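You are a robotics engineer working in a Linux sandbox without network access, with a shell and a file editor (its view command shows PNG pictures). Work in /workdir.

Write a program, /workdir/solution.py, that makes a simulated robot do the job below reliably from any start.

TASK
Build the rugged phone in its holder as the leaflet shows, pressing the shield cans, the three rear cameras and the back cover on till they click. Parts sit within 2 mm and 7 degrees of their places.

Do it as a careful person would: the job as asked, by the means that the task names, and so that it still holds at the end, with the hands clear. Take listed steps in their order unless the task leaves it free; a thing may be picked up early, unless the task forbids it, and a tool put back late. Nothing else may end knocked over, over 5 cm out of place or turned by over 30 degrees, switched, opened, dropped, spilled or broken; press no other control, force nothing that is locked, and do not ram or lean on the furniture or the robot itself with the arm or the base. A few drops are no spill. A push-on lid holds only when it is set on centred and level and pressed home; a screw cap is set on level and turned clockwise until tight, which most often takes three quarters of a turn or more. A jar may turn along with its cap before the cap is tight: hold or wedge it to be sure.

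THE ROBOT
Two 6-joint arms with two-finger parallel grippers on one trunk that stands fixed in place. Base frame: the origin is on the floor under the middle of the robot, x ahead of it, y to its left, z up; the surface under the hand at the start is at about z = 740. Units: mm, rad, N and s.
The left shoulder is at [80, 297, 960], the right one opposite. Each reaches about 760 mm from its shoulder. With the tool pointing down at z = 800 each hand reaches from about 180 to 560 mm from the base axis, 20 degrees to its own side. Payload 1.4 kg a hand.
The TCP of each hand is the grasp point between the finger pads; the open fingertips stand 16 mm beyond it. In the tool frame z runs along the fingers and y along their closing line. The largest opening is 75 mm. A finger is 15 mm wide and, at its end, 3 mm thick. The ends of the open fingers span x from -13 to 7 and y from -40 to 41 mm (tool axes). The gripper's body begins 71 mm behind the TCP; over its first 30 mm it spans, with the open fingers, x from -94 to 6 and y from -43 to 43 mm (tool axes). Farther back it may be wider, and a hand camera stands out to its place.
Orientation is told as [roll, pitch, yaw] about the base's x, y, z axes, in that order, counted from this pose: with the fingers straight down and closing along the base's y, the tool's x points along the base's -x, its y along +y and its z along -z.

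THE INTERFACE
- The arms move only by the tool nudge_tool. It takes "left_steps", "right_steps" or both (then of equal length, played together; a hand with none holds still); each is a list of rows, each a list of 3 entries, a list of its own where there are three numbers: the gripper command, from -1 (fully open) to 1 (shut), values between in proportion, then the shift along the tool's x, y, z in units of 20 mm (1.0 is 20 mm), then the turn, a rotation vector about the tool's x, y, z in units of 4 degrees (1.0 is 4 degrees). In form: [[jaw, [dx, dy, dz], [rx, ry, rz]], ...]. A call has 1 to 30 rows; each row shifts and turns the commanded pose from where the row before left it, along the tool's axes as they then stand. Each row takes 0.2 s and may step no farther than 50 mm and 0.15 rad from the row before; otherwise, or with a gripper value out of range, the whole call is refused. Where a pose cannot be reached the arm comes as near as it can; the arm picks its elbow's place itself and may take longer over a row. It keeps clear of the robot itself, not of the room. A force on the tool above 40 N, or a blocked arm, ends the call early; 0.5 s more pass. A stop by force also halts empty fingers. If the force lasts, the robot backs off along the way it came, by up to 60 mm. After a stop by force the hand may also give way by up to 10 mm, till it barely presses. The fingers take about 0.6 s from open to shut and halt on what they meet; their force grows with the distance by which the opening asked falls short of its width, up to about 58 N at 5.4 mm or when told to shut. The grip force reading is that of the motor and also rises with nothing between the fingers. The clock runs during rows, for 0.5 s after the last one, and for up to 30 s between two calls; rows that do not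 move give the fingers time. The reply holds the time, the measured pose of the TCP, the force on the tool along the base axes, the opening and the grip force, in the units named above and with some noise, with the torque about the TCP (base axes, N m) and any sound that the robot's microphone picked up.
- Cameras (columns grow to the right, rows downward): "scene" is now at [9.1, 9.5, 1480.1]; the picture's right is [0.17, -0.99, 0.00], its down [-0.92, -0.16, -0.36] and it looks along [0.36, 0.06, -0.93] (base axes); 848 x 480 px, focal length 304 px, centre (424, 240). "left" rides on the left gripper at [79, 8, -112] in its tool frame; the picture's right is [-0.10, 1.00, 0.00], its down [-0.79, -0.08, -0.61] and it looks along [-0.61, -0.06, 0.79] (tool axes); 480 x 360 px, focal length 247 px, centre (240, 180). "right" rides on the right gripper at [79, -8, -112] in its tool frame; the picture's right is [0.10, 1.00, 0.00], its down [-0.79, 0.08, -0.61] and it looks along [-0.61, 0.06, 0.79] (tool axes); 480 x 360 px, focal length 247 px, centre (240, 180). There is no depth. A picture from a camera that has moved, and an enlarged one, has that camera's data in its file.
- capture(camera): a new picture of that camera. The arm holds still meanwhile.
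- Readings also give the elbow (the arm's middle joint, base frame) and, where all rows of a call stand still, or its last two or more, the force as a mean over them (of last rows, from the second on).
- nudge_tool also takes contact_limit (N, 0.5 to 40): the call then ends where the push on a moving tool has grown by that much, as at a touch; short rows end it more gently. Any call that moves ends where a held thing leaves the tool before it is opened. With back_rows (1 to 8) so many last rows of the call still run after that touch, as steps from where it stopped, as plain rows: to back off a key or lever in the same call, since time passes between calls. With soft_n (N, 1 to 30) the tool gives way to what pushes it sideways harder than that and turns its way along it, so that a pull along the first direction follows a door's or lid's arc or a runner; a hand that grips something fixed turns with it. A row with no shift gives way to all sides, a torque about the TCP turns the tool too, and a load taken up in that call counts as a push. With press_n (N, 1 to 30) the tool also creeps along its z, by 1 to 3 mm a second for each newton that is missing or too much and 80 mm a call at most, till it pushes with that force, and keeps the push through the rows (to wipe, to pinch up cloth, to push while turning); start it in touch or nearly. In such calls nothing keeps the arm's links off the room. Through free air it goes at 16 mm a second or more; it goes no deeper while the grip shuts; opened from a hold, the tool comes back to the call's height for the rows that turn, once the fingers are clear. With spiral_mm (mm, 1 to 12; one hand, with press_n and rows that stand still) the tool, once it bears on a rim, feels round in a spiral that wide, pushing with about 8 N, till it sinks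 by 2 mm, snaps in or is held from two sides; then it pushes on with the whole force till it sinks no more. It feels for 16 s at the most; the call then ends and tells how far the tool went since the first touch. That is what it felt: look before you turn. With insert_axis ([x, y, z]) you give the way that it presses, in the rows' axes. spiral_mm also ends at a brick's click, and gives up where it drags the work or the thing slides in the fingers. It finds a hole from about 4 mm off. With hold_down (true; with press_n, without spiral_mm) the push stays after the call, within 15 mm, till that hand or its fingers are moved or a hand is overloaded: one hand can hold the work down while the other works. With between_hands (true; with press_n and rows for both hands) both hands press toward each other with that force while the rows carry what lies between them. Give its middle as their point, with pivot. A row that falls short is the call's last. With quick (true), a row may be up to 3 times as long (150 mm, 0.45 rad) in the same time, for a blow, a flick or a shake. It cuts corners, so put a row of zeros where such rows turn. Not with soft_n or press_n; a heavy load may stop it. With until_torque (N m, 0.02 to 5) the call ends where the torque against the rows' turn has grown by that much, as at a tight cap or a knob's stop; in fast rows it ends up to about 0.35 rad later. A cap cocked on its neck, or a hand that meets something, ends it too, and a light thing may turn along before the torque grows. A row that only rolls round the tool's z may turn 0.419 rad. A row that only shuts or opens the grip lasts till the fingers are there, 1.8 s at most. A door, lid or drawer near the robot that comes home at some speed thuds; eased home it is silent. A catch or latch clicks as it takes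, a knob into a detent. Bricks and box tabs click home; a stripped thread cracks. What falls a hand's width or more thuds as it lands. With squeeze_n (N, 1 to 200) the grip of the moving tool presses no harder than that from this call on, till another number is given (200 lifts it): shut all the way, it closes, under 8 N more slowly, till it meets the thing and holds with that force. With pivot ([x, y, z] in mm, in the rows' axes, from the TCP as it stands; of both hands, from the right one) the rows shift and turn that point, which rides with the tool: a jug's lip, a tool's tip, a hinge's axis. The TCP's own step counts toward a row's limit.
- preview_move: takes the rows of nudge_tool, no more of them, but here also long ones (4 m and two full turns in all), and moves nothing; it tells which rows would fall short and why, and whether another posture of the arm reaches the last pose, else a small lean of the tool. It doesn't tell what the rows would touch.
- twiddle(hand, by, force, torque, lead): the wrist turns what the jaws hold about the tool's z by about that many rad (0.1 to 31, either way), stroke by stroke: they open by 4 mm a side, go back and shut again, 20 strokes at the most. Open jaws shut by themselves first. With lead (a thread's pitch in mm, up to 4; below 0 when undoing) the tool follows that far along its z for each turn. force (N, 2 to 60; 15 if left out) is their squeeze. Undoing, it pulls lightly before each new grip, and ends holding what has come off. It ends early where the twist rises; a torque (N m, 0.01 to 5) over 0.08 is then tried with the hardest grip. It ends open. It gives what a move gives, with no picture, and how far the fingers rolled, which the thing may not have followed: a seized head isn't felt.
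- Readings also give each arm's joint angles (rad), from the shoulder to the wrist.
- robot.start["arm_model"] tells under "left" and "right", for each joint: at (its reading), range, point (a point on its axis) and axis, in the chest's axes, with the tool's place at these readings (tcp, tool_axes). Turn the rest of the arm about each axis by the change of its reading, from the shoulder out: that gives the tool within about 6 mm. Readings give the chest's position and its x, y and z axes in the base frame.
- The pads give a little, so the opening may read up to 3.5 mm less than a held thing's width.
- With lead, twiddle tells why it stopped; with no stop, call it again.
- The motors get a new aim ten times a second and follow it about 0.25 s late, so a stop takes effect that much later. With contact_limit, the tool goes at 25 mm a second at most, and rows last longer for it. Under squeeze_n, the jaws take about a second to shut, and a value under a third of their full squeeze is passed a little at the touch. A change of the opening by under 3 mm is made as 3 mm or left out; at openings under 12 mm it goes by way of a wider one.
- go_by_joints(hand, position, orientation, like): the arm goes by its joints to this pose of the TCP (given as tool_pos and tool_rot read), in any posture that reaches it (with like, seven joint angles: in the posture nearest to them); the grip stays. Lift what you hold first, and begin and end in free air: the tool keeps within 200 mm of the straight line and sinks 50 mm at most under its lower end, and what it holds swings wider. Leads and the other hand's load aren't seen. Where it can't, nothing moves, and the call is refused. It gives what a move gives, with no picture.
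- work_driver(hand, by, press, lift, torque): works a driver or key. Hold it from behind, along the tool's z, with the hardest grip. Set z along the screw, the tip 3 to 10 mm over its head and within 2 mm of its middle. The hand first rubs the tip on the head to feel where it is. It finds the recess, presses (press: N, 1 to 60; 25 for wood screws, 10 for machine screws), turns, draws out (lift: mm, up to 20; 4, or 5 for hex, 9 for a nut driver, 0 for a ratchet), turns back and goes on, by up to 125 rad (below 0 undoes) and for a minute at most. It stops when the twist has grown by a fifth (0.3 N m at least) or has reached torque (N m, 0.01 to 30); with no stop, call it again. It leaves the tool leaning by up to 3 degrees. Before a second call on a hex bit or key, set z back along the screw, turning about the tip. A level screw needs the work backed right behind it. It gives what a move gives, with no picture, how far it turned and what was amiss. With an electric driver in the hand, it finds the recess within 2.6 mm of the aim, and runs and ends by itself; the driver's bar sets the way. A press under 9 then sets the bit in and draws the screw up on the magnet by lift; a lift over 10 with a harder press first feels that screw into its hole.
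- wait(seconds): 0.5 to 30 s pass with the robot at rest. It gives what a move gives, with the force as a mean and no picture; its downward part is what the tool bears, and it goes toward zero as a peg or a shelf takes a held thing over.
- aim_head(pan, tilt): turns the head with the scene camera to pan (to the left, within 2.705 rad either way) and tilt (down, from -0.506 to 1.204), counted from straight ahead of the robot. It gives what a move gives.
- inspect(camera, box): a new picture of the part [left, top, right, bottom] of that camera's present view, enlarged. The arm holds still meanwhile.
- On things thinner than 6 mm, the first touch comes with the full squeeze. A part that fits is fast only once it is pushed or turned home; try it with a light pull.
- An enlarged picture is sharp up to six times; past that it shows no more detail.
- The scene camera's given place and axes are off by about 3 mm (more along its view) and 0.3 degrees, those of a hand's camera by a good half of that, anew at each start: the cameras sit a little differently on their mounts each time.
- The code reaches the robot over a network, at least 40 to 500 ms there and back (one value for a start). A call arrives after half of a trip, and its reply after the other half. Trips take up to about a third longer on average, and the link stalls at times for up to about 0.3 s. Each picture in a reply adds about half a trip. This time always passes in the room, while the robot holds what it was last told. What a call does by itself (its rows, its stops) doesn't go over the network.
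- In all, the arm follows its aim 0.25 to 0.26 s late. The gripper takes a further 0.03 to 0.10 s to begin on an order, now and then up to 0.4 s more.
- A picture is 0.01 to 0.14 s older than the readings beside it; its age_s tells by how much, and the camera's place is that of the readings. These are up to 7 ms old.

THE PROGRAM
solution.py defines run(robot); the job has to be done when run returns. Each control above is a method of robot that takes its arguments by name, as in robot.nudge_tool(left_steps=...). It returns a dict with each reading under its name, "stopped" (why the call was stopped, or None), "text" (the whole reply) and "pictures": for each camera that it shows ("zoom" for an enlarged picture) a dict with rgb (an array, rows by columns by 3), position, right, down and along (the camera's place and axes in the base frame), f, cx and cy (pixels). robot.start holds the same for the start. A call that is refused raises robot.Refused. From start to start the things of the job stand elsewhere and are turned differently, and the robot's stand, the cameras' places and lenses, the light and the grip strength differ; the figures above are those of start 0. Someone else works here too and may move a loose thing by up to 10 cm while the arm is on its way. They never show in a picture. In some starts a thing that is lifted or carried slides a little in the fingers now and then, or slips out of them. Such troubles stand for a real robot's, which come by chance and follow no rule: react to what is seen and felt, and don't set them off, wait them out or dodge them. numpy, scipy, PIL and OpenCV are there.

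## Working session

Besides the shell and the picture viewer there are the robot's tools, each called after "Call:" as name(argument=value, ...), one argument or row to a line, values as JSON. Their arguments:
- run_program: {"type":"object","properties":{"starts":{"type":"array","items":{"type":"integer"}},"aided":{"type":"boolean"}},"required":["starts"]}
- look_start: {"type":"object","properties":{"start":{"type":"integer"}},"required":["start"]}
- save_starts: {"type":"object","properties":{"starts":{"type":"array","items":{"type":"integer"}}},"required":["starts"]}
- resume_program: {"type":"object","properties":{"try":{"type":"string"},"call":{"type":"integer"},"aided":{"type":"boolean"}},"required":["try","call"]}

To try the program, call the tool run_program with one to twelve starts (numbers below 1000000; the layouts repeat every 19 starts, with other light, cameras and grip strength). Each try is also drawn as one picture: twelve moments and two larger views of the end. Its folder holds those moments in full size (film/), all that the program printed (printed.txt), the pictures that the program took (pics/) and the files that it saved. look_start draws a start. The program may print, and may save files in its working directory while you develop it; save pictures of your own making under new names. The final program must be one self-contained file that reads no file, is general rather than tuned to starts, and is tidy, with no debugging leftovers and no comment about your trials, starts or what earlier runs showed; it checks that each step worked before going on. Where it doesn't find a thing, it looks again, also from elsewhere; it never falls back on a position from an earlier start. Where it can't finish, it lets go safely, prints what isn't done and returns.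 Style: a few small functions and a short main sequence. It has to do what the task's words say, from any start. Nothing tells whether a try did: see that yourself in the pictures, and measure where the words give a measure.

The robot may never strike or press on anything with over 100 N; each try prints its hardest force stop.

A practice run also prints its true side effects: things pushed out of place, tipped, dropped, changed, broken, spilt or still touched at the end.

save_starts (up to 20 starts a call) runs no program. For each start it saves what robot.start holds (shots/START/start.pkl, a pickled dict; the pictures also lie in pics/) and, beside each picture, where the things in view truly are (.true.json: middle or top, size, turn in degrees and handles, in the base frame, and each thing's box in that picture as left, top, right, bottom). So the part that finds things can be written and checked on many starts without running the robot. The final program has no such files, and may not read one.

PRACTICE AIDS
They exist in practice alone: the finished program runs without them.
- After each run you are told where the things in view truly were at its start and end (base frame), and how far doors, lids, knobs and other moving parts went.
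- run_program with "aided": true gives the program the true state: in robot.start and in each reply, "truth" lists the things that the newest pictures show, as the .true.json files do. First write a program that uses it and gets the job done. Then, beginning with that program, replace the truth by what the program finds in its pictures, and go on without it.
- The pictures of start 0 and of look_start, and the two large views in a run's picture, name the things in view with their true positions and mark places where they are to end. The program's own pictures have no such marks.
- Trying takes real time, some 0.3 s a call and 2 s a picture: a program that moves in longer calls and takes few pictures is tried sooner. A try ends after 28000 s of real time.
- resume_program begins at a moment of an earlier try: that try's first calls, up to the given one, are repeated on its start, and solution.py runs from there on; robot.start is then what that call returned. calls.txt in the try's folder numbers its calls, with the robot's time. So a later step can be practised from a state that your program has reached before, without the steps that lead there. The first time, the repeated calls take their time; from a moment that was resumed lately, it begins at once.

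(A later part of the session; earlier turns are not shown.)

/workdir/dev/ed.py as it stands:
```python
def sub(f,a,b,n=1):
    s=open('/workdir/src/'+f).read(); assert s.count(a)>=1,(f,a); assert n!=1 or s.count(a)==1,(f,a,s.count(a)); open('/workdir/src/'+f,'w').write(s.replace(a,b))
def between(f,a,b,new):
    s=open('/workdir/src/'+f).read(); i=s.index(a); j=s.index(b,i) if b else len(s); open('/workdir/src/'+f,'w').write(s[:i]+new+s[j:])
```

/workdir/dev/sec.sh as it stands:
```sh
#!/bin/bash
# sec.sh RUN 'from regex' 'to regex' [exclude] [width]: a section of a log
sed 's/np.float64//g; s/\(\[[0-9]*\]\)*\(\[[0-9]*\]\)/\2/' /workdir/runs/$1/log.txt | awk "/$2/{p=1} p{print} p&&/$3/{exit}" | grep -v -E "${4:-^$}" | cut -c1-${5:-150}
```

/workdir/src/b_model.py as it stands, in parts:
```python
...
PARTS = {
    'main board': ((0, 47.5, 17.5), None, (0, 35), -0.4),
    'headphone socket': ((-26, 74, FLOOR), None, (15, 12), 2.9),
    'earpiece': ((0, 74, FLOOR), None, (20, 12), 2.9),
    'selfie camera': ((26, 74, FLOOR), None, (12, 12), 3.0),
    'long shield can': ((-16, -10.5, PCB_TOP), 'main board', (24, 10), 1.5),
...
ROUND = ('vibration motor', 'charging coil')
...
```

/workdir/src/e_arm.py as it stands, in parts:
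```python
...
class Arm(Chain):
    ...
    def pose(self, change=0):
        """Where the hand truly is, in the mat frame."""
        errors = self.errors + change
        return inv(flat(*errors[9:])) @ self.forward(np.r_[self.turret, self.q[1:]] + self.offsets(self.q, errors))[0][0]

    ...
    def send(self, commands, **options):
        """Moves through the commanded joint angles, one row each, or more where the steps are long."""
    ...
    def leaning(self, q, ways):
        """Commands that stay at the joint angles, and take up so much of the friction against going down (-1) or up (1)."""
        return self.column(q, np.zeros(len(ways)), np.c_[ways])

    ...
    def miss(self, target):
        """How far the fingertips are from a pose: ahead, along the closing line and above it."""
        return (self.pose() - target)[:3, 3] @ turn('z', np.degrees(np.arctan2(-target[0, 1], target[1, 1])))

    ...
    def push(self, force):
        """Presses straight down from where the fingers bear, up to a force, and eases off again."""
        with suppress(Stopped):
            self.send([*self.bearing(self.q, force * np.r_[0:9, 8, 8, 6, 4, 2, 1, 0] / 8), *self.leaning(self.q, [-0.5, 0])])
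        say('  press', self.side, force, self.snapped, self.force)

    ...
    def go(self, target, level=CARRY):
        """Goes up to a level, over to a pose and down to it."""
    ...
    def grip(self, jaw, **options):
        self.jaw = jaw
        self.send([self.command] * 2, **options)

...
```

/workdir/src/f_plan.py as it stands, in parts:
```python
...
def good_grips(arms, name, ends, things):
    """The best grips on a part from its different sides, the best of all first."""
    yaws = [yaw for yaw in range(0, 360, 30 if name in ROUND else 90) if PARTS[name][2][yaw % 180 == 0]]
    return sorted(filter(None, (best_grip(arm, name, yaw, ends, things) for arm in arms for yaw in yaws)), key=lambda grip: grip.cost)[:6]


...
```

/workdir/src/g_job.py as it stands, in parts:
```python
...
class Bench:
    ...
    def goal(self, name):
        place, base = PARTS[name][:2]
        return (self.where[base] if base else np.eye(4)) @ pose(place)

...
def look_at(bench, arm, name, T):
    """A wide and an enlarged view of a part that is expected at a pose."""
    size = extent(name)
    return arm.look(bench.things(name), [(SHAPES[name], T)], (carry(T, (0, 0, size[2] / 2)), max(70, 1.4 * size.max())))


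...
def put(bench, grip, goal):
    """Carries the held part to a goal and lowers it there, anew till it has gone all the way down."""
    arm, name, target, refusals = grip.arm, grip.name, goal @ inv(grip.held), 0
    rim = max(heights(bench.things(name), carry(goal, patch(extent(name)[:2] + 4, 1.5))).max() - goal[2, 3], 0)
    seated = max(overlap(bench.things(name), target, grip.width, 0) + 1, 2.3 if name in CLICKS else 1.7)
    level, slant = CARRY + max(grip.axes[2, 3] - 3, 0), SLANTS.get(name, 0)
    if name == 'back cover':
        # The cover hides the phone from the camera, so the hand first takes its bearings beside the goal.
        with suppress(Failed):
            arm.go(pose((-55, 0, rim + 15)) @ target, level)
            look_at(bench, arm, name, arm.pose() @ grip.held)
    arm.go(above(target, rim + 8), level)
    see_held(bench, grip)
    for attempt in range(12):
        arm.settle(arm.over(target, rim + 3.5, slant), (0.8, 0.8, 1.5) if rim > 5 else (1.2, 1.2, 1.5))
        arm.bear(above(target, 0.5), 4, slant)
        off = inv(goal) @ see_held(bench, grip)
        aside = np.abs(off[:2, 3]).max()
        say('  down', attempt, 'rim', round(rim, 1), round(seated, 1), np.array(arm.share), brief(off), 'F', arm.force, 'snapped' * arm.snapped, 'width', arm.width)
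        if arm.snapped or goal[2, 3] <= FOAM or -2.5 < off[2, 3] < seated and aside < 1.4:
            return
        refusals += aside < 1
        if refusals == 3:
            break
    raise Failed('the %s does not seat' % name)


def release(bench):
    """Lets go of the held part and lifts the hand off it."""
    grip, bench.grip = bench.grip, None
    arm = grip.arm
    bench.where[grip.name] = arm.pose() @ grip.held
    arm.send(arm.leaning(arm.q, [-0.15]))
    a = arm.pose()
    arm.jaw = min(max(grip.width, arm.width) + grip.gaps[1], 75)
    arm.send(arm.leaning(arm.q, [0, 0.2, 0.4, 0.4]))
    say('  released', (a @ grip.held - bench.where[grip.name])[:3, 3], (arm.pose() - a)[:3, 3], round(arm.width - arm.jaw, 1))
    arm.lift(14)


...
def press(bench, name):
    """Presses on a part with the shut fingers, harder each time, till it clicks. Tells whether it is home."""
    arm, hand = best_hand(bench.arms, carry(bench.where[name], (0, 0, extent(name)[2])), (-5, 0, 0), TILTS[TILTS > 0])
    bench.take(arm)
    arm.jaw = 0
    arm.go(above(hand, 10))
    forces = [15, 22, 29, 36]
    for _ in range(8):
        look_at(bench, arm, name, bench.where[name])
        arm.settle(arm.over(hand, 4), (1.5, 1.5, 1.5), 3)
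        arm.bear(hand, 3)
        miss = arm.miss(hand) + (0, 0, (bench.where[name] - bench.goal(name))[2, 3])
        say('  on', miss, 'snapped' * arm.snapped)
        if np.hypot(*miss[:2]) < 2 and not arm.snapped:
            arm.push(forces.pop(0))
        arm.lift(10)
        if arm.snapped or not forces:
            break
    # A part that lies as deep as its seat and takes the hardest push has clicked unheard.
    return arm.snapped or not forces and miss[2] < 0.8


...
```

```bash
cd /workdir; cat src/d_vision.py; cat dev/pre.py dev/hooks.py dev/mk.sh dev/none.py dev/ev.sh dev/t41.py
```

```text
# ---------------------------------------------------------------- seeing

FOCUS, FAR = 150, 3000


class View:
    """A picture with its camera's pose in the mat frame, and a mask of what the hand doesn't hide."""

    def __init__(self, picture, T, enlarged=False):
        self.rgb, self.f, self.T, self.enlarged = picture['rgb'].astype(np.float32), picture['f'], T, enlarged
        self.centre = np.array([picture['cx'], picture['cy']]) - 0.5
        self.free = np.ones(self.rgb.shape[:2], np.uint8)

    def pixels(self, points):
        p = carry(inv(self.T), points)
        return self.centre + self.f * p[..., :2] / np.maximum(p[..., 2:], 1)

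    def rays(self, uv):
        return unit(np.c_[(uv - self.centre) / self.f, np.ones(len(uv))]) @ self.T[:3, :3].T

    def shows(self, uv):
        size = np.array(self.free.shape[::-1])
        at = np.clip(uv, 0, size - 1).astype(int)
        return ((uv > 3) & (uv < size - 4)).all(1) & (self.free[at[:, 1], at[:, 0]] > 0)

    def sample(self, uv):
        return cv2.remap(self.rgb, uv.astype(np.float32), None, cv2.INTER_LINEAR, borderMode=cv2.BORDER_REPLICATE)


def camera_pose(picture):
    axes = np.column_stack([picture['right'], picture['down'], picture['along']])
    return pose(picture['position'], Rotation.from_matrix(axes).as_matrix())


def cast(things, eye, rays):
    """How far each ray goes among the things, given as (solids, pose), and the colour that it meets."""
    depth, colour = np.full(len(rays), 1e4), np.tile(np.array(TABLE, float), (len(rays), 1))
    for solids, T in things:
        solids, o, d = np.asarray(solids), carry(inv(T), eye), rays @ T[:3, :3] + 1e-9
        low = np.c_[solids[:, :2] - solids[:, 2:4], solids[:, 4]] - o
        high = np.c_[solids[:, :2] + solids[:, 2:4], solids[:, 5]] - o
        middle, reach = (low + high) / 2, np.linalg.norm(high - low, axis=1) / 2
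        r, s = np.nonzero((d @ middle.T) ** 2 > (middle ** 2).sum(1) - reach ** 2)
        a, b = low[s] / d[r], high[s] / d[r]
        enter, leave = np.minimum(a, b), np.maximum(a, b)
        k = solids[s, 6] >= solids[s, 2:4].max(1)
        dk, mk = d[r[k], :2], middle[s[k], :2]
        dd = (dk ** 2).sum(1)
        along = (dk * mk).sum(1) / dd
        half = along ** 2 - ((mk ** 2).sum(1) - solids[s[k], 2] ** 2) / dd
        half = np.sign(half) * np.sqrt(np.abs(half))
        enter[k, :2], leave[k, :2] = (along - half)[:, None], (along + half)[:, None]
        t = enter.max(1)
        hits = np.flatnonzero((t < leave.min(1)) & (t > 0) & (t < depth[r]))
        hits = hits[np.argsort(-t[hits])]
        depth[r[hits]] = t[hits]
        colour[r[hits]] = np.where((enter[hits, 2] >= t[hits])[:, None], solids[s[hits], 7:10], solids[s[hits], 10:13])
    return depth, colour


def rims(solids, eye, spacing):
    """Points and directions along the rims of the solids, and up the flanks of tall round ones."""
    out = []
    for x, y, hx, hy, z0, z1, corner in np.asarray(solids)[:, :7]:
        if corner >= max(hx, hy):
            a = np.linspace(0, 2 * np.pi, max(10, int(2 * np.pi * hx / spacing)), endpoint=False)
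            n = np.c_[np.cos(a), np.sin(a)]
            xy = n * hx + (x, y)
            across = unit(np.array([y - eye[1], eye[0] - x]))
            out += [[[*((x, y) + s * hx * across), z, 0, 0, 1]] for s in SIDES for z in np.arange(z0 + 2.5, z1 - 1, spacing)]
        else:
            xs, ys = ((np.arange(k) + 0.5) / k * 2 * h - h for h in (hx - corner, hy - corner)
                      for k in [int(2 * h / spacing + 0.5) or 1])
            xy = np.vstack([np.c_[0 * ys + s * hx, ys] for s in (-1, 1)] + [np.c_[xs, 0 * xs + s * hy] for s in (-1, 1)]) + (x, y)
            n = np.repeat([[-1, 0], [1, 0], [0, -1], [0, 1]], [len(ys)] * 2 + [len(xs)] * 2, 0)
        rows = np.c_[xy, np.full(len(xy), z1), -n[:, 1], n[:, 0], np.zeros(len(xy))]
        out.append(rows)
        if z1 - z0 > 0.5:
            out.append(rows[((eye[:2] - xy) * n).sum(1) > 0] - (0, 0, z1 - z0, 0, 0, 0))
    return np.vstack(out)


class Edges:
    """The edge points of some things that a view should show, with the change of colour across each."""

    def __init__(self, view, things, others=(), gap=5):
        eye, rows = view.T[:3, 3], []
        for solids, T in things:
            solids = np.asarray(solids)
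            distance = max(np.linalg.norm(T[:3, 3] - eye) if solids[:, 2].max() < 100 else eye[2], 120)
            r = rims(solids, carry(inv(T), eye), gap * distance / view.f)
            rows.append(np.c_[carry(T, r[:, :3]), r[:, 3:] @ T[:3, :3].T])
        rows = np.vstack(rows)
        rows = rows[view.shows(view.pixels(rows[:, :3]))]
        uv = view.pixels(rows[:, :3])
        normal = unit(view.pixels(rows[:, :3] + rows[:, 3:]) - uv)[:, ::-1] * (1, -1)
        depth, colour = cast([*things, *others], eye, view.rays(np.vstack([uv, uv + 1.5 * normal, uv - 1.5 * normal])))
        n = len(rows)
        change = colour[n:2 * n] - colour[2 * n:]
        keep = (depth[:n] > np.linalg.norm(rows[:, :3] - eye, axis=1) - 0.3) & (np.linalg.norm(change, axis=1) > 30)
        self.view, self.points, self.normal, self.change = view, rows[keep, :3], normal[keep], change[keep]

    def responses(self, reach):
        """How much the picture looks like each edge (0 to 1), at every half pixel across it."""
        uv, across = self.view.pixels(self.points), np.arange(-2 * reach - 2, 2 * reach + 3) / 2
        middle = uv[:, None] + self.normal[:, None] * across[:, None]
        along = self.normal[:, ::-1] * (1, -1)
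        profile = np.mean([self.view.sample(middle + k * along[:, None]) for k in (-2, -1, 0, 1, 2)], 0)
        profile = np.einsum('nkc,nc->nk', profile, unit(self.change))
        slope = np.maximum(profile[:, 4:] - profile[:, :-4], 0) / (0.5 * np.linalg.norm(self.change, axis=1)[:, None])
        return slope / (slope + 0.5)


def peaks(response, expected, width):
    """The likeliest place of each edge near where it is expected, in pixels, and its strength."""
    reach = (response.shape[1] - 1) / 4
    across = np.arange(1, response.shape[1] - 1) / 2 - reach
    a, b, c = response[:, :-2], response[:, 1:-1], response[:, 2:]
    score = b * ((b >= a) & (b > c)) * np.exp(-0.5 * ((across - expected[:, None]) / width) ** 2)
    row, k = np.arange(len(b)), score.argmax(1)
    a, b, c = a[row, k], b[row, k], c[row, k]
    return across[k] + np.clip(0.25 * (c - a) / (2 * b - a - c + 1e-6), -0.3, 0.3), b * (score[row, k] > 0)


def slopes(edges, frame):
    """Pixels that each edge point moves across its edge for a small step, in the frame's axes, of what it is on."""
    view = edges.view
    p = carry(inv(view.T), edges.points)
    g = np.c_[edges.normal, -(edges.normal * p[:, :2]).sum(1) / p[:, 2]] * view.f / p[:, 2:]
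    g = g @ view.T[:3, :3].T @ frame[:3, :3]
    return np.c_[g, np.cross(carry(inv(frame), edges.points), g)]


def fit(edge_sets, frame, spread, reach, centre=np.zeros(6)):
    """The small step that lays the edges on the pictures' own, given its expected size along and about the frame's axes.

    Also gives the share of the edges that is then found, and the step's covariance.
    """
    J = np.vstack([slopes(e, frame) for e in edge_sets])
    prior = np.diag(1 / np.square(np.r_[spread[:3], np.radians(spread[3:])]))
    if len(J) < 8:
        return np.zeros(6), 0.0, np.linalg.inv(prior)
    response = np.vstack([e.responses(reach) for e in edge_sets if len(e.points)])
    step = np.zeros(6)
    for width in np.geomspace(reach / 1.5, 0.7, 9):
        found, strength = peaks(response, J @ step, 1.5 * width)
        weight = strength ** 2 / (1 + ((found - J @ step) / width) ** 2) ** 2 / (0.5 + width ** 2)
        H = J.T @ (J * weight[:, None]) + prior
        step = np.linalg.solve(H, J.T @ (weight * found) + prior @ centre)
    return step, np.mean((strength > 0.35) & (np.abs(found - J @ step) < 1.2)), np.linalg.inv(H)


def gradients(view, shrink):
    """The picture's colour slopes along columns and rows, smaller and with strong edges toned down."""
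    small = cv2.GaussianBlur(cv2.resize(view.rgb, None, fx=1 / shrink, fy=1 / shrink, interpolation=cv2.INTER_AREA), (0, 0), 0.9)
    g = np.array([cv2.Sobel(small, -1, 1, 0), cv2.Sobel(small, -1, 0, 1)]) / 8
    free = cv2.resize(view.free, small.shape[1::-1], interpolation=cv2.INTER_NEAREST)
    return g * (free / (np.sqrt((g ** 2).sum((0, 3))) + 12))[..., None].astype(np.float32)


def slide(edges, reach, shrink=2, slopes_seen=None):
    """The shift in the picture, up to reach pixels, at which the edges match best, and how well (0 to 1)."""
    g = gradients(edges.view, shrink) if slopes_seen is None else slopes_seen
    if len(edges.points) < 8:
        return np.zeros(2), 0.0
    at = np.rint((edges.view.pixels(edges.points) + 0.5) / shrink - 0.5).astype(int)
    low, size, pad = at.min(0), np.ptp(at, axis=0) + 1, int(reach / shrink) + 1
    score = 0
    for axis in (0, 1):
        template = np.zeros((size[1], size[0], 3), np.float32)
        np.add.at(template, (at[:, 1] - low[1], at[:, 0] - low[0]), unit(edges.change) * edges.normal[:, axis, None])
        padded = cv2.copyMakeBorder(g[axis], pad, pad, pad, pad, cv2.BORDER_CONSTANT)
        window = padded[low[1]:low[1] + size[1] + 2 * pad, low[0]:low[0] + size[0] + 2 * pad]
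        score = score + cv2.matchTemplate(window, template, cv2.TM_CCORR)
    _, best, _, where = cv2.minMaxLoc(score)
    return (np.array(where) - pad) * float(shrink), best / len(at)


def place_camera(views, things, others, reach, spread=(20, 20, 20, 5, 5, 5), rounds=(8, 4, 3)):
    """Corrects the pose that the views share, by the things of known place.

    Gives the share of their edges that is found, and the covariance of the point in focus.
    """
    def move(T):
        for view in views:
            view.T = T

    first = views[0]
    if reach:
        shift, _ = slide(Edges(first, things, others), reach)
        move(first.T @ pose(rotation=Rotation.from_rotvec(np.array([shift[1], -shift[0], 0]) / first.f).as_matrix()))
    for width in rounds:
        frame = first.T @ pose((0, 0, FOCUS))
        step, share, cov = fit([Edges(view, things, others) for view in views], frame, spread, width)
        move(frame @ inv(step_pose(step)) @ pose((0, 0, -FOCUS)))
    return share, cov


def locate(solids, guess, views, others, spread, reach=0, axes=np.eye(4)):
    """The pose of a thing near a guess, and the share of its edges that is found there.

    spread: the expected error along and about the axes, which are fixed to the thing.
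    reach: how many mm it may lie aside in the enlarged views.
    """
    frame = guess @ axes
    if reach:
        middle = carry(inv(axes), (0, 0, np.asarray(solids)[:, 5].mean()))
        rows, shifts = [np.diag(0.3 / np.array(spread[:3]))], [np.zeros(3)]
        for view in [view for view in views if view.enlarged]:
            uv = view.pixels(carry(frame, middle + np.eye(4, 3)))
            rows.append((uv[:3] - uv[3]).T)
            shifts.append(slide(Edges(view, [(solids, guess)], others), reach * np.abs(rows[-1]).max())[0])
        frame = frame @ pose(np.linalg.lstsq(np.vstack(rows), np.concatenate(shifts))[0])
    start = frame
    for width in (14, 8, 4, 3)[reach < 7:]:
        edge_sets = [Edges(view, [(solids, frame @ inv(axes))], others) for view in views]
        step, share, _ = fit(edge_sets, frame, spread, width, step_of(inv(frame) @ start))
        frame = frame @ step_pose(step)
    return frame @ inv(axes), share


def tones(rgb):
    """Colours as numbers whose distance counts hue more than shade."""
    logs = np.log(rgb + 15)
    return logs - 0.7 * logs.mean(-1, keepdims=True)


def oddness(view, things, step):
    """At every so many pixels: how far the picture's colour is from what the things should show there, and that colour."""
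    uv = np.moveaxis(np.indices(view.free.shape)[::-1, ::step, ::step], 0, 2)
    depth, colour = cast(things, view.T[:3, 3], view.rays(uv.reshape(-1, 2)))
    colour, free = colour.reshape(*uv.shape[:2], 3), view.free[::step, ::step] > 0
    gap = tones(cv2.blur(view.rgb, (3, 3))[::step, ::step]) - tones(colour)
    known = free & (depth.reshape(free.shape) < FAR)
    light = np.median(gap[known if known.any() else free], 0)
    return np.linalg.norm(gap - light, axis=2) * free, colour


def evidence(solids, T, views, others):
    """Whether the colours of the views speak for a thing at a pose (up to 1) or against it (down to -1)."""
    sums = np.zeros(2)
    for view in views:
        (absent, plain), (present, painted) = (oddness(view, things, 5) for things in (others, [*others, (solids, T)]))
        sums += [odd[(plain != painted).any(2)].sum() for odd in (absent, present)]
    return (sums[0] - sums[1]) / (sums.sum() + 1e-9)


def from_above(middle, radius, scale):
    """An empty view of a square round a point from far above, with so many pixels to a mm."""
    size = 2 * int(radius * scale)
    return View({'rgb': np.zeros((size, size, 3)), 'f': FAR * scale, 'cx': size / 2, 'cy': size / 2},
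                pose(np.add(middle, (0, 0, FAR)), turn('x', 180)))


def search(solids, view, known, middle, radius, scale, step):
    """The best match for a thing that lies level with a point and within a radius of it: its score and pose.

    What the known things explain is left out, and so is all that lies far off the mat. step: the degrees between the turns tried.
    """
    top = np.add(middle, (0, 0, np.median(np.asarray(solids)[:, 5])))
    blank, seen = from_above(top, radius, scale), from_above(top, radius, scale)
    rays = seen.rays(np.indices(seen.free.shape)[::-1].reshape(2, -1).T)
    points = (seen.T[:3, 3] - rays * FAR / rays[:, 2:]).reshape(*seen.free.shape, 3)
    maps = view.pixels(points).astype(np.float32)
    seen.rgb, seen.free = view.sample(maps), cv2.remap(view.free, maps, None, cv2.INTER_NEAREST)
    if known:
        odd = np.clip(oddness(view, known, 2)[0] / 0.25 - 0.8, 0, 1).astype(np.float32)
        odd = cv2.dilate(cv2.erode(odd, np.ones((2, 2)), anchor=(0, 0)), np.ones((6, 6)))
        near = (np.abs(points - MAT_MIDDLE)[..., :2] < np.add(MAT_SHAPE[0][2:4], (45, 80))).all(2)
        seen.free = seen.free * near * cv2.remap(odd, maps / 2, None, cv2.INTER_LINEAR)
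    slopes_seen, found = gradients(seen, 1), []
    for yaw in range(-180, 180, step):
        T = flat(*middle, yaw)
        shift, score = slide(Edges(blank, [(solids, T)], [(MAT_SHAPE, pose(middle))] * bool(known), gap=2), radius * scale, 1, slopes_seen)
        found.append((score, pose((shift[0] / scale, -shift[1] / scale, 0)) @ T))
    return max(found, key=lambda match: match[0])


def fingertip(view):
    """The middle of the last 6 square mm of the finger that an enlarged view shows against the mat. None if it isn't clear."""
    crop = np.s_[95:265, 150:330]
    blue, free = cv2.GaussianBlur(view.rgb[..., 2] - view.rgb[..., 0], (0, 0), 1.5)[crop], view.free[crop] > 0
    dark = blue < 0.5 * np.median(blue[free])
    labels = cv2.connectedComponents(dark.astype(np.uint8))[1]
    finger = labels == np.bincount(labels[dark & ~free], minlength=2).argmax()
    top = finger.any(1).argmax()
    column = int(np.flatnonzero(finger[top]).mean())
    window = np.zeros_like(finger)
    window[max(top - 15, 0):top + 45, max(column - 45, 0):column + 45] = True
    near = cv2.dilate(finger.astype(np.uint8), np.ones((9, 9))) > 0
    if (window & ~near).sum() < 1500 or np.median(blue[free]) < 20:
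        return None
    finger = window & near & (blue < (np.median(blue[window & ~near]) + np.median(blue[window & finger])) / 2)
    counts = finger.sum(1)
    weight = finger * np.clip((6 * (view.f / FOCUS) ** 2 - np.cumsum(counts) + counts) / np.maximum(counts, 1), 0, 1)[:, None]
    return (np.indices(finger.shape)[::-1] * weight).sum((1, 2)) / (weight.sum() + 1e-9) + (crop[1].start, crop[0].start)
import pickle
ORG={0:(410,86),1:(560,-64),2:(510,-14),3:(410,-14),4:(460,86),5:(460,86),6:(510,-14),7:(460,86),8:(460,36),9:(510,86),10:(410,86),11:(460,-14),12:(560,136),13:(410,86),14:(510,36),15:(510,-14),16:(460,36),17:(510,136),18:(510,86)}
np.set_printoptions(precision=2,suppress=True,linewidth=200)
def say(*a):
    with open('log.txt','a') as f: print(*a,file=f)
def kit_things(skip=()):
    return [(BOARD,np.eye(4)),(HOLDER,np.eye(4)),(FRAME,np.eye(4))]+[(SHAPES[n],flat(k[0],k[1],FOAM,k[4])) for n,k in KIT.items() if n in SHAPES and n not in skip and n!='camera bracket']
def true_origin(robot):
    t={x['name']:x for x in robot.start['truth']}
    k=[n for n in ('earpiece','main board','loudspeaker','charging coil','sim reader','large camera','port guard') if n in t][0]
    O=np.array(t[k]['centre'])-[*KIT[k][:2],0]; O[2]=748
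    return O
import time
T0=time.time()
def draw(view,edges,s=2,reach=3):
    im=cv2.resize(view.rgb.astype(np.uint8)[...,::-1],None,fx=s,fy=s,interpolation=cv2.INTER_CUBIC)
    m=cv2.resize(view.free,im.shape[1::-1],interpolation=cv2.INTER_NEAREST)==0
    im[m]=im[m]//2+np.array([60,0,60],np.uint8)
    for e in edges:
        if not len(e.points): continue
        f,st=peaks(e.responses(reach),np.zeros(len(e.points)),1.0)
        for p,ok in zip(view.pixels(e.points),(st>.35)&(abs(f)<1.2)):
            cv2.circle(im,tuple(np.rint(((p+.5)*s-.5)*16).astype(int)),16,(0,255,0) if ok else (0,0,255),-1,cv2.LINE_AA,4)
    return im
_locate=locate; COUNT=[0]
def locate(solids,guess,views,others,spread,reach=0,axes=np.eye(4)):
    T,share=_locate(solids,guess,views,others,spread,reach,axes)
    if reach: return T,share
    COUNT[0]+=1
    name=[n for n in SHAPES if SHAPES[n] is solids]
    pickle.dump(dict(name=name,guess=guess,T=T,share=share,spread=spread,reach=reach,axes=axes,others=[(np.asarray(s,np.float32),t) for s,t in others],views=[dict(jpg=cv2.imencode('.png',v.rgb.astype(np.uint8))[1],f=v.f,centre=v.centre,enlarged=v.enlarged,free=cv2.imencode('.png',v.free)[1],T=v.T) for v in views]),open('loc%03d.pkl'%COUNT[0],'wb'))
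    with open('log.txt','a') as f: f.write('[%d]'%COUNT[0])
    return T,share
def brief(T):
    s=step_of(T); return '%s %s'%(s[:3],np.degrees(s[3:]).round(1))
_search=search
def search(solids,view,known,*a):
    COUNT[0]+=1; v=view
    pickle.dump(dict(name=[n for n in SHAPES if SHAPES[n] is solids],args=a,others=[(np.asarray(s,np.float32),t) for s,t in known],views=[dict(jpg=cv2.imencode('.png',v.rgb.astype(np.uint8))[1],f=v.f,centre=v.centre,enlarged=True,free=cv2.imencode('.png',v.free)[1],T=v.T)]),open('loc%03d.pkl'%COUNT[0],'wb'))
    with open('log.txt','a') as f: f.write('[%d]'%COUNT[0])
    return _search(solids,view,known,*a)
def resumed(robot,start,upto,extra={}):
    """A bench at a later moment: the parts before upto lie in the phone."""
    first=pickle.load(open('/workdir/shots/%d/start.pkl'%(start%19),'rb'))
    now=dict(robot.start); now['arm_model']=first['arm_model']; pics={}
    for side in ('left','right'):
        pics[side]=robot.capture(camera=side)['pictures'][side]
    now['pictures']=pics
    now.update({k:v for k,v in robot.wait(seconds=0.5).items() if k!='pictures'}); robot.start=now
    bench=Bench(robot)
    for arm in bench.arms: arm.errors[9:12]=*ORG[start%19],748; arm.jaw=arm.width
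    bench.where.pop('camera bracket')
    for name in list(PARTS)[:list(PARTS).index(upto) if upto else None]: bench.where[name]=bench.goal(name)
    bench.where.update(extra)
    return bench
_run=run
def run(robot):
    cap=robot.capture
    def capture(**k):
        r=cap(**k)
        if 'truth' in r:
            with open('truth.pkl','ab') as f: pickle.dump((COUNT[0],r['clock'] if 'clock' in r else None,r['truth']),f)
        return r
    try: robot.capture=capture
    except Exception as e: say('no hook',e)
    _run(robot)
def pack(v): return dict(jpg=cv2.imencode('.png',v.rgb.astype(np.uint8))[1],f=v.f,centre=v.centre,enlarged=v.enlarged,free=cv2.imencode('.png',v.free)[1],T=v.T)
def dump_looks():
    _look=Arm.look
    def look(self,things,others=(),close=None):
        before=self.pose(); views=_look(self,things,others,close); COUNT[0]+=1
        pickle.dump(dict(name=['look'],before=before@self.mount,T=self.pose(),share=self.share[-1],mount=self.mount,things=[(np.asarray(s,np.float32),t) for s,t in things],others=[(np.asarray(s,np.float32),t) for s,t in others],views=[pack(v) for v in views]),open('loc%03d.pkl'%COUNT[0],'wb'))
        say('   look',COUNT[0],self.pose()[:3,3],'change',(self.pose()-before)[:3,3])
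        return views
    Arm.look=look
#!/bin/bash
cd /workdir; cat src/[a-x]_*.py dev/pre.py dev/hooks.py dev/$1.py > solution.py
#!/bin/bash
# only the notable events of runs
for r in "$@"; do echo "== $r"; sed 's/np.float64//g; s/\(\[[0-9]*\]\)*\(\[[0-9]*\]\)/\2/' /workdir/runs/$r/log.txt | grep -E "FAILED|GAVE|NO BEAR|not found|STOP|down [2-9]|clearing|laying|press.* (29|36) |Trace" | cut -c1-${W:-130} | uniq -c | sed 's/^ *1 //' | head -${N:-25}; done
# planner for the cover
exec(open('/workdir/dev/t17.py').read().split("if __name__")[0])
for n,x,y,yaw in ((0,215,130,-6),(0,200,100,0),(0,215,60,45),(0,225,86,90),(3,265,23,149),(1,376,-57,4),(12,425,114,181),(10,268,86,0),(14,357,93,-70)):
  out=[]
  for seed in range(2):
    arms=fake_arms(n); rng=np.random.default_rng(seed)
    for a in arms: a.errors[:6]=rng.normal(0,0.025,6)*(seed>0)
    where={}
    name='back cover'
    for k in list(PARTS)[:19]: where[k]=(where[PARTS[k][1]] if PARTS[k][1] else np.eye(4))@pose(PARTS[k][0])
    where[name]=flat(x-ORG[n][0],y-ORG[n][1],0,yaw); goal=pose(PARTS[name][0])
    things=[(BOARD,np.eye(4)),(HOLDER,np.eye(4)),(FRAME,np.eye(4))]+[(SHAPES[k],T) for k,T in where.items() if k!=name]
    txt=''
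    for leg in range(3):
        try: g,to=plan(arms,name,where[name],goal,things)
        except Failed as e: txt+='FAIL'; break
        txt+='%s%d/%d%s:%.1f'%(g.arm.side[0],g.yaw,g.tilt,'s%d'%np.hypot(*g.axes[:2,3]) if g.axes[:2,3].any() else '',g.cost); where[name]=to
        if to is goal: break
        txt+='>(%d,%d,%d)'%(*to[:2,3],yaw_of(to))
    out.append(txt)
  print(n,x,y,yaw,' | '.join(out),flush=True)
```

```bash
cd /workdir; ls runs | tail -20; ls runs/054_start41 | head -30; cat dev/st3.py; cat dev/tl.py; dev/sec.sh 054_start41 'back cover' 'DONE back' 'settle' 220 | tail -70
```

```text
048_start29
048_start35
048_start36
048_start39
048_start47
048_start52
049_start52
050_start52
051_start36
052_start36
053_start19
053_start36
054_start21
054_start25
054_start26
054_start27
054_start30
054_start34
054_start37
054_start41
calls.txt
film
film.png
loc001.pkl
loc002.pkl
loc003.pkl
loc004.pkl
loc005.pkl
loc006.pkl
loc007.pkl
loc008.pkl
loc009.pkl
loc010.pkl
loc011.pkl
loc012.pkl
loc013.pkl
loc014.pkl
loc015.pkl
loc016.pkl
loc017.pkl
loc018.pkl
loc019.pkl
loc020.pkl
loc021.pkl
loc022.pkl
loc023.pkl
loc024.pkl
loc025.pkl
loc026.pkl
loc027.pkl
import re,sys,glob,numpy as np
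np.set_printoptions(precision=2,suppress=True,linewidth=200)
R=[];D={};L=[]
for f in sum((sorted(glob.glob('/workdir/runs/%s*/log.txt'%a)) for a in sys.argv[1:]),[]):
    name=None
    for l in open(f):
        l=re.sub(r'^(\[\d+\])+','',l.replace('np.float64',''))
        m=re.match(r'([a-z ]+) (left|right) (\d+) (-?\d+) cost',l)
        if m: name=m[1]; via='via' in l
        v=[np.array(x.split(),float) for x in re.findall(r'\[([-\d. e]+)\]',l)]
        if l.startswith('  released'): R.append(np.r_[v[0],v[1]])
        if l.startswith('  down') and not via: D.setdefault(name,[]).append((int(l.split()[1]),*v[1]))
        if l.startswith('  left') and not via: L.append(v[0])
if R:
    R=np.array(R); print('n',len(R)); print('pct',np.percentile(R,(1,10,50,90,99),axis=0),sep='\n')
    print('relax up>1.2',(R[:,2]>1.2).sum(),'open up>2',(R[:,5]>2).sum(),'open down<-1',(R[:,5]<-1).sum(),'open aside>1.5',(np.hypot(R[:,3],R[:,4])>1.5).sum())
for k,v in D.items():
    v=np.array(v); print('%-20s n %d retries %d z'%(k,(v[:,0]==0).sum(),(v[:,0]>0).sum()),np.sort(v[:,3]).round(1))
# timeline of true moves: tl.py run [names]
import os,pickle,sys,numpy as np
sys.path.insert(0,'/workdir/dev'); exec(open('/workdir/dev/pre.py').read().split('np.set_print')[0])
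run=sys.argv[1]; st=int(run.split('start')[1]); O=np.array([*ORG[st%19],748])
f=open('/workdir/runs/%s/truth.pkl'%run,'rb'); last={}
while True:
    try: n,clock,truth=pickle.load(f)
    except EOFError: break
    seen={}
    for t in truth:
        if sys.argv[2:] and not any(a in t['name'] for a in sys.argv[2:]): continue
        k=t['name']; v=(*(np.array(t['centre'])-O),t.get('yaw',0)+90,t.get('tilt',0))
        if k=='antenna strip':
            k+=str(seen.setdefault(k,0)); seen['antenna strip']+=1
        if k not in last or np.abs(np.subtract(v,last[k])).max()>float(os.environ.get("TH",1.1)): print('[%d]'%n,clock,k,np.array(v).round().astype(int)); last[k]=v
  gripped 24.2 of 25.5 in hand [ 0.   -0.27 -0.03] [ 0.06  0.07 -0.02]
  down 0 rim 12.2 2.3 [0.96 0.96] [ 0.06 -1.76  1.16] [-0.2  0.  -0.2] F [-1.6 -0.6  1.4]  width 25.1
  down 1 rim 12.2 2.3 [0.97 0.99] [-0.09 -2.44  1.03] [-0.2  0.2 -0.2] F [2.2 2.5 1.7]  width 25.1
  down 2 rim 12.2 2.3 [0.95 0.96] [ 0.08 -2.66  1.46] [-0.4 -0.  -0.2] F [0.  1.3 2.2]  width 25.1
  down 3 rim 12.2 2.3 [1. 1.] [ 0.34 -4.56  1.93] [-0.5  0.2 -0.2] F [-0.8 -0.8  3.2]  width 25.1
  down 4 rim 12.2 2.3 [0.98 0.97] [-0.32  0.33  2.96] [-0.1 -0.3 -0.1] F [-1.9  0.   1.6]  width 25.1
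  down 5 rim 12.2 2.3 [0.97 0.95] [ 0.1  -0.42  2.94] [-0.  -0.2 -0. ] F [1.  2.  2.2]  width 25.1
  down 6 rim 12.2 2.3 [0.98 0.96] [0.17 0.16 2.99] [-0.  -0.2  0.1] F [-1.9 -1.5  1.2]  width 25.1
FAILED back cover the back cover does not seat [('left', 38.0), ('right', 25.1)] True
  laying aside back cover 2.284031857870675 [-120.    0.    0.]
  down 0 rim 0.0 2.3 [0.66 0.68] [-0.51 -1.05  0.12] [ 0.   0.3 -0.1] F [-1.  -0.5  2.2]  width 25.1
  released [-0.  -0.1  0.1] [0.09 0.42 0.27] -0.4
[92]   examined back cover [0.94 0.08 0.65 0.33] [-120.56   -0.59   -0.8 ] -0.4 lean 0.5 evidence 0.77 ground [0. 0.]
[93]   level 0.92 [-120.71   -0.64   -0.03] -0.4
AGAIN back cover [-120.71    2.36  -15.43] [-0.3  0.5 -0.4]
back cover left 270 5 cost 2.7 [(22.0), (12.0)]  clock 1496.2
[94]    see [0.6  0.62] 0.89 [ 0.1  -0.46 -0.01] [-0.3 -0.1 -0.1]
[95]    see [0.61 0.64] 0.84 [-0.18  0.08 -0.01] [-0.2 -0.1  0.1]
  gripped 24.2 of 25.5 in hand [ 0.27 -1.12 -0.32] [ 0.11 -0.14 -0.05]
  down 0 rim 12.2 2.3 [1. 1.] [ 0.06 -1.63  0.82] [-0.7  0.3  0.1] F [-1.2  1.7 -0.1]  width 25.1
  down 1 rim 12.2 2.3 [1. 1.] [ 0.17 -1.52  0.87] [-0.5  0.2  0.1] F [-2.3  1.1 -0.2]  width 25.1
  down 2 rim 12.2 2.3 [1. 1.] [ 0.32 -1.47  0.96] [-0.5  0.1  0. ] F [-1.4  1.4  0. ]  width 25.1
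  down 3 rim 12.2 2.3 [1. 1.] [ 0.98 -0.25  1.11] [-0.5  0.2  0. ] F [ 1.5 -2.8  2.5]  width 25.1
  released [ 0.04  0.51 -0.06] [ 1.1  -1.17  2.55] -0.4
[96]    see [0.93 0.92] 0.94 [ 0.37  1.01 -0.26] [-0.5 -0.3  0.5]
  left [1.34 0.76 0.94] [-0.5 -0.3  0.5]
  on [ 0.36 -0.76  1.52] 
  press left 15 False [-2.   1.5  0.1]
  on [-1.09  0.54  1.45] 
  press left 22 False [ 2.7 -1.9 -0.4]
  on [0.13 1.07 1.03] 
  press left 29 False [ 3.9 -3.4 -0.4]
  on [-0.15  0.36  1.24] 
STOP stopped in row 11 (left hand): the arm was blocked (hand on something outside); the commanded pose is now the measured one [ 1.1 -0.4  8.1] 0.0 stopped in row 11 (left hand): the arm was blocked (hand on something o
  press left 36 False [-0.3  0.6  1.7]
AGAIN back cover [1.34 0.76 0.94] [-0.5 -0.3  0.5]
back cover left 270 5 cost 2.7 [(22.0), (12.0)]  clock 1919.5
[97]    see [0.92 0.91] 0.9 [-0.41  1.73 -0.02] [-0.1  0.1 -0.1]
[98]    see [1. 1.] 0.89 [ 0.06  0.02 -0.02] [-0.   0.   0.2]
  gripped 25.1 of 25.5 in hand [ 1.13  0.35 -0.26] [-0.22  0.06  0.26]
  down 0 rim 12.2 2.3 [0.99 1.  ] [ 0.57 -1.72  0.82] [-0.4 -0.  -0.2] F [ 1.7 -2.   0.3]  width 25.1
  down 1 rim 12.2 2.3 [1. 1.] [ 0.48 -0.15  1.08] [-0.2 -0.   0. ] F [-1.   1.1  0.7]  width 25.1
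  released [ 0.14 -0.15  0.29] [-0.35  0.4   0.55] -0.4
[99]    see [0.94 0.93] 0.94 [ 0.03  0.77 -0.22] [-0.6 -0.2  0.2]
  left [0.51 0.62 0.98] [-0.6 -0.2  0.2]
  on [-0.49  0.31  1.32] 
  press left 15 False [-3.1  2.2  0. ]
  on [-0.08 -1.42  1.45] 
  press left 22 False [ 2.4 -1.8  0.2]
  on [-0.72  0.48  1.39] 
  press left 29 False [ 1.6 -0.1  1.6]
  on [-0.81  0.8   1.15] 
STOP stopped in row 11 (left hand): the arm was blocked (hand on something outside); the commanded pose is now the measured one [-0.5  0.7  7.6] 0.0 stopped in row 11 (left hand): the arm was blocked (hand on something o
  press left 36 False [-4.3  2.8  0.9]
AGAIN back cover [0.51 0.62 0.98] [-0.6 -0.2  0.2]
back cover left 270 5 cost 2.7 [(22.0), (12.0)]  clock 2070.9
[100]    see [0.92 0.91] 0.91 [ 0.07  0.77 -0.02] [-0.1  0.1  0. ]
[101]    see [0.99 0.99] 0.89 [-0.11  0.1  -0.02] [-0.  -0.   0.1]
  gripped 25.1 of 25.5 in hand [0.31 0.17 0.3 ] [ 0.13 -0.1  -0.1 ]
  down 0 rim 12.2 2.3 [1. 1.] [ 0.5  -0.8   0.45] [-0.3 -0.  -0.1] F [-1.2  1.3  0. ]  width 25.1
  released [ 0.25 -0.07  0.18] [ 0.17 -0.95  0.83] -0.4
[102]    see [0.93 0.93] 0.86 [ 0.19  0.02 -0.1 ] [-1.2 -0.3  0.1]
  left [ 0.69 -0.78  1.1 ] [-1.2 -0.3  0. ]
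  on [-1.26  1.06  1.55] 
  press left 15 False [-1.5  1.1  0. ]
  on [-1.13  0.2   0.65] 
  press left 22 False [-2.2  1.5  0.1]
  on [-1.08  1.01  0.45] 
  press left 29 True [-0.6  0.1  1. ]
DONE back cover 2176
```

```bash
cd /workdir; cp -r src src_054; python3 - <<'E'
exec(open('/workdir/dev/ed.py').read())
sub('f_plan.py',"""    yaws = [yaw for yaw in range(0, 360, 30 if name in ROUND else 90) if PARTS[name][2][yaw % 180 == 0]]
""","""    # The cover goes on held by the ends of its handle: held across, it hides the holder's ends from the camera.
    step = 30 if name in ROUND else 180 if name == 'back cover' and 1 in ends else 90
    yaws = [yaw for yaw in range(0, 360, step) if PARTS[name][2][yaw % 180 == 0]]
""")
sub('g_job.py',"""    if name == 'back cover':
        # The cover hides the phone from the camera, so the hand first takes its bearings beside the goal.
        with suppress(Failed):
            arm.go(pose((-55, 0, rim + 15)) @ target, level)
            look_at(bench, arm, name, arm.pose() @ grip.held)
""","")
sub('g_job.py',"""    arm.send(arm.leaning(arm.q, [-0.15]))
    a = arm.pose()
    arm.jaw = min(max(grip.width, arm.width) + grip.gaps[1], 75)
    arm.send(arm.leaning(arm.q, [0, 0.2, 0.4, 0.4]))
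""","""    arm.send(arm.leaning(arm.q, [-0.35]))
    a = arm.pose()
    arm.grip(min(max(grip.width, arm.width) + grip.gaps[1], 75))
""")
sub('g_job.py',"""    forces = [15, 22, 29, 36]
""","""    forces, rests = [15, 22, 29, 36], []
""")
sub('g_job.py',"""            arm.push(forces.pop(0))
""","""            rests.append(miss[2])
            arm.push(forces.pop(0))
""")
sub('g_job.py',"not forces and miss[2] < 0.8","not forces and np.mean(rests) < 0.7")
E
dev/mk.sh none; cat dev/t17.py | head -40; time python3 dev/t41.py
```

```text
exec(open('/workdir/dev/lib.py').read())
BR={0:(-194,197,-20),1:(-154,355,93),2:(-156,341,157),3:(-171,247,78),4:(-81,145,175),5:(-22,338,-64),6:(-215,200,-35),7:(-178,342,118),8:(-161,260,-106),9:(-172,184,122),10:(-201,140,-126),11:(-170,285,-139),12:(-19,315,120),13:(-190,258,178),14:(-46,177,73),15:(-161,295,136),16:(-176,339,47),17:(-179,203,135),18:(-182,219,-129)}
class Fake:
    Refused=KeyError
    def __init__(s,n): s.start=pickle.load(open('/workdir/shots/%d/start.pkl'%n,'rb'))
    def go_by_joints(s,**k): return s.start
    def preview_move(s,**k): return {'text':''}
def fake_arms(n):
    r=Fake(n); arms=[Arm(r,'left'),Arm(r,'right')]
    for a in arms: a.errors[9:12]=[*ORG[n],748]
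    return arms
if __name__=='__main__':
  for n in map(int,sys.argv[1:]):
    arms=fake_arms(n); where={k:flat(x,y,FOAM,yaw) for k,(x,y,_,_,yaw) in KIT.items()}
    where['camera bracket']=pickle.load(open('/workdir/dev/brt.pkl','rb')).get(n,flat(*BR[n][:2],0,BR[n][2]+90)); where['back cover']=flat(-150,0,0,37*n)
    out=[]; t=time.time()
    for name in PARTS:
        place,base=PARTS[name][:2]; goal=(where[base] if base else np.eye(4))@pose(place)
        things=[(BOARD,np.eye(4)),(HOLDER,np.eye(4)),(FRAME,np.eye(4))]+[(SHAPES[k],T) for k,T in where.items() if k!=name]
        txt=name[:9]+':'
        for leg in range(3):
            try: g,to=plan(arms,name,where[name],goal,things)
            except Failed as e: txt+='FAIL'; where[name]=goal; break
            txt+='%s%d/%d c%.1f g%g,%g'%(g.arm.side[0],g.yaw,g.tilt,g.cost,*g.gaps); where[name]=to
            if to is goal: break
            txt+=' VIA(%d,%d,%d) '%(*to[:2,3],yaw_of(to))
        out.append(txt)
    print(n,round(time.time()-t),' | '.join(out))
0 215 130 -6 l0/-20:8.1>(-120,0,0)l0/0:3.8 | l0/-15:10.2
0 200 100 0 l0/-25:9.7>(-120,0,0)l0/0:3.8 | l0/-25:9.6>(-120,0,0)l0/0:3.7
0 215 60 45 l0/-10:8.8 | l270/-10s18:4.3>(-120,0,0)l0/0:3.7
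0 225 86 90 r0/15:8.1 | l270/-5s18:3.8>(-120,0,0)l0/0:3.7
3 265 23 149 r0/25:5.7 | r0/25:5.6
1 376 -57 4 r0/20:4.1 | r0/20:4.3
12 425 114 181 l90/5:0.2>(-140,20,-15)l0/15:3.5 | l90/5:0.2>(-140,20,-15)l0/15:3.5
10 268 86 0 l0/-5:4.8 | l270/5:0.2>(-120,0,0)l0/0:3.7
14 357 93 -70 l0/15:3.5 | l0/15:3.5
real	0m31.356s
user	0m31.414s
sys	0m0.088s
```

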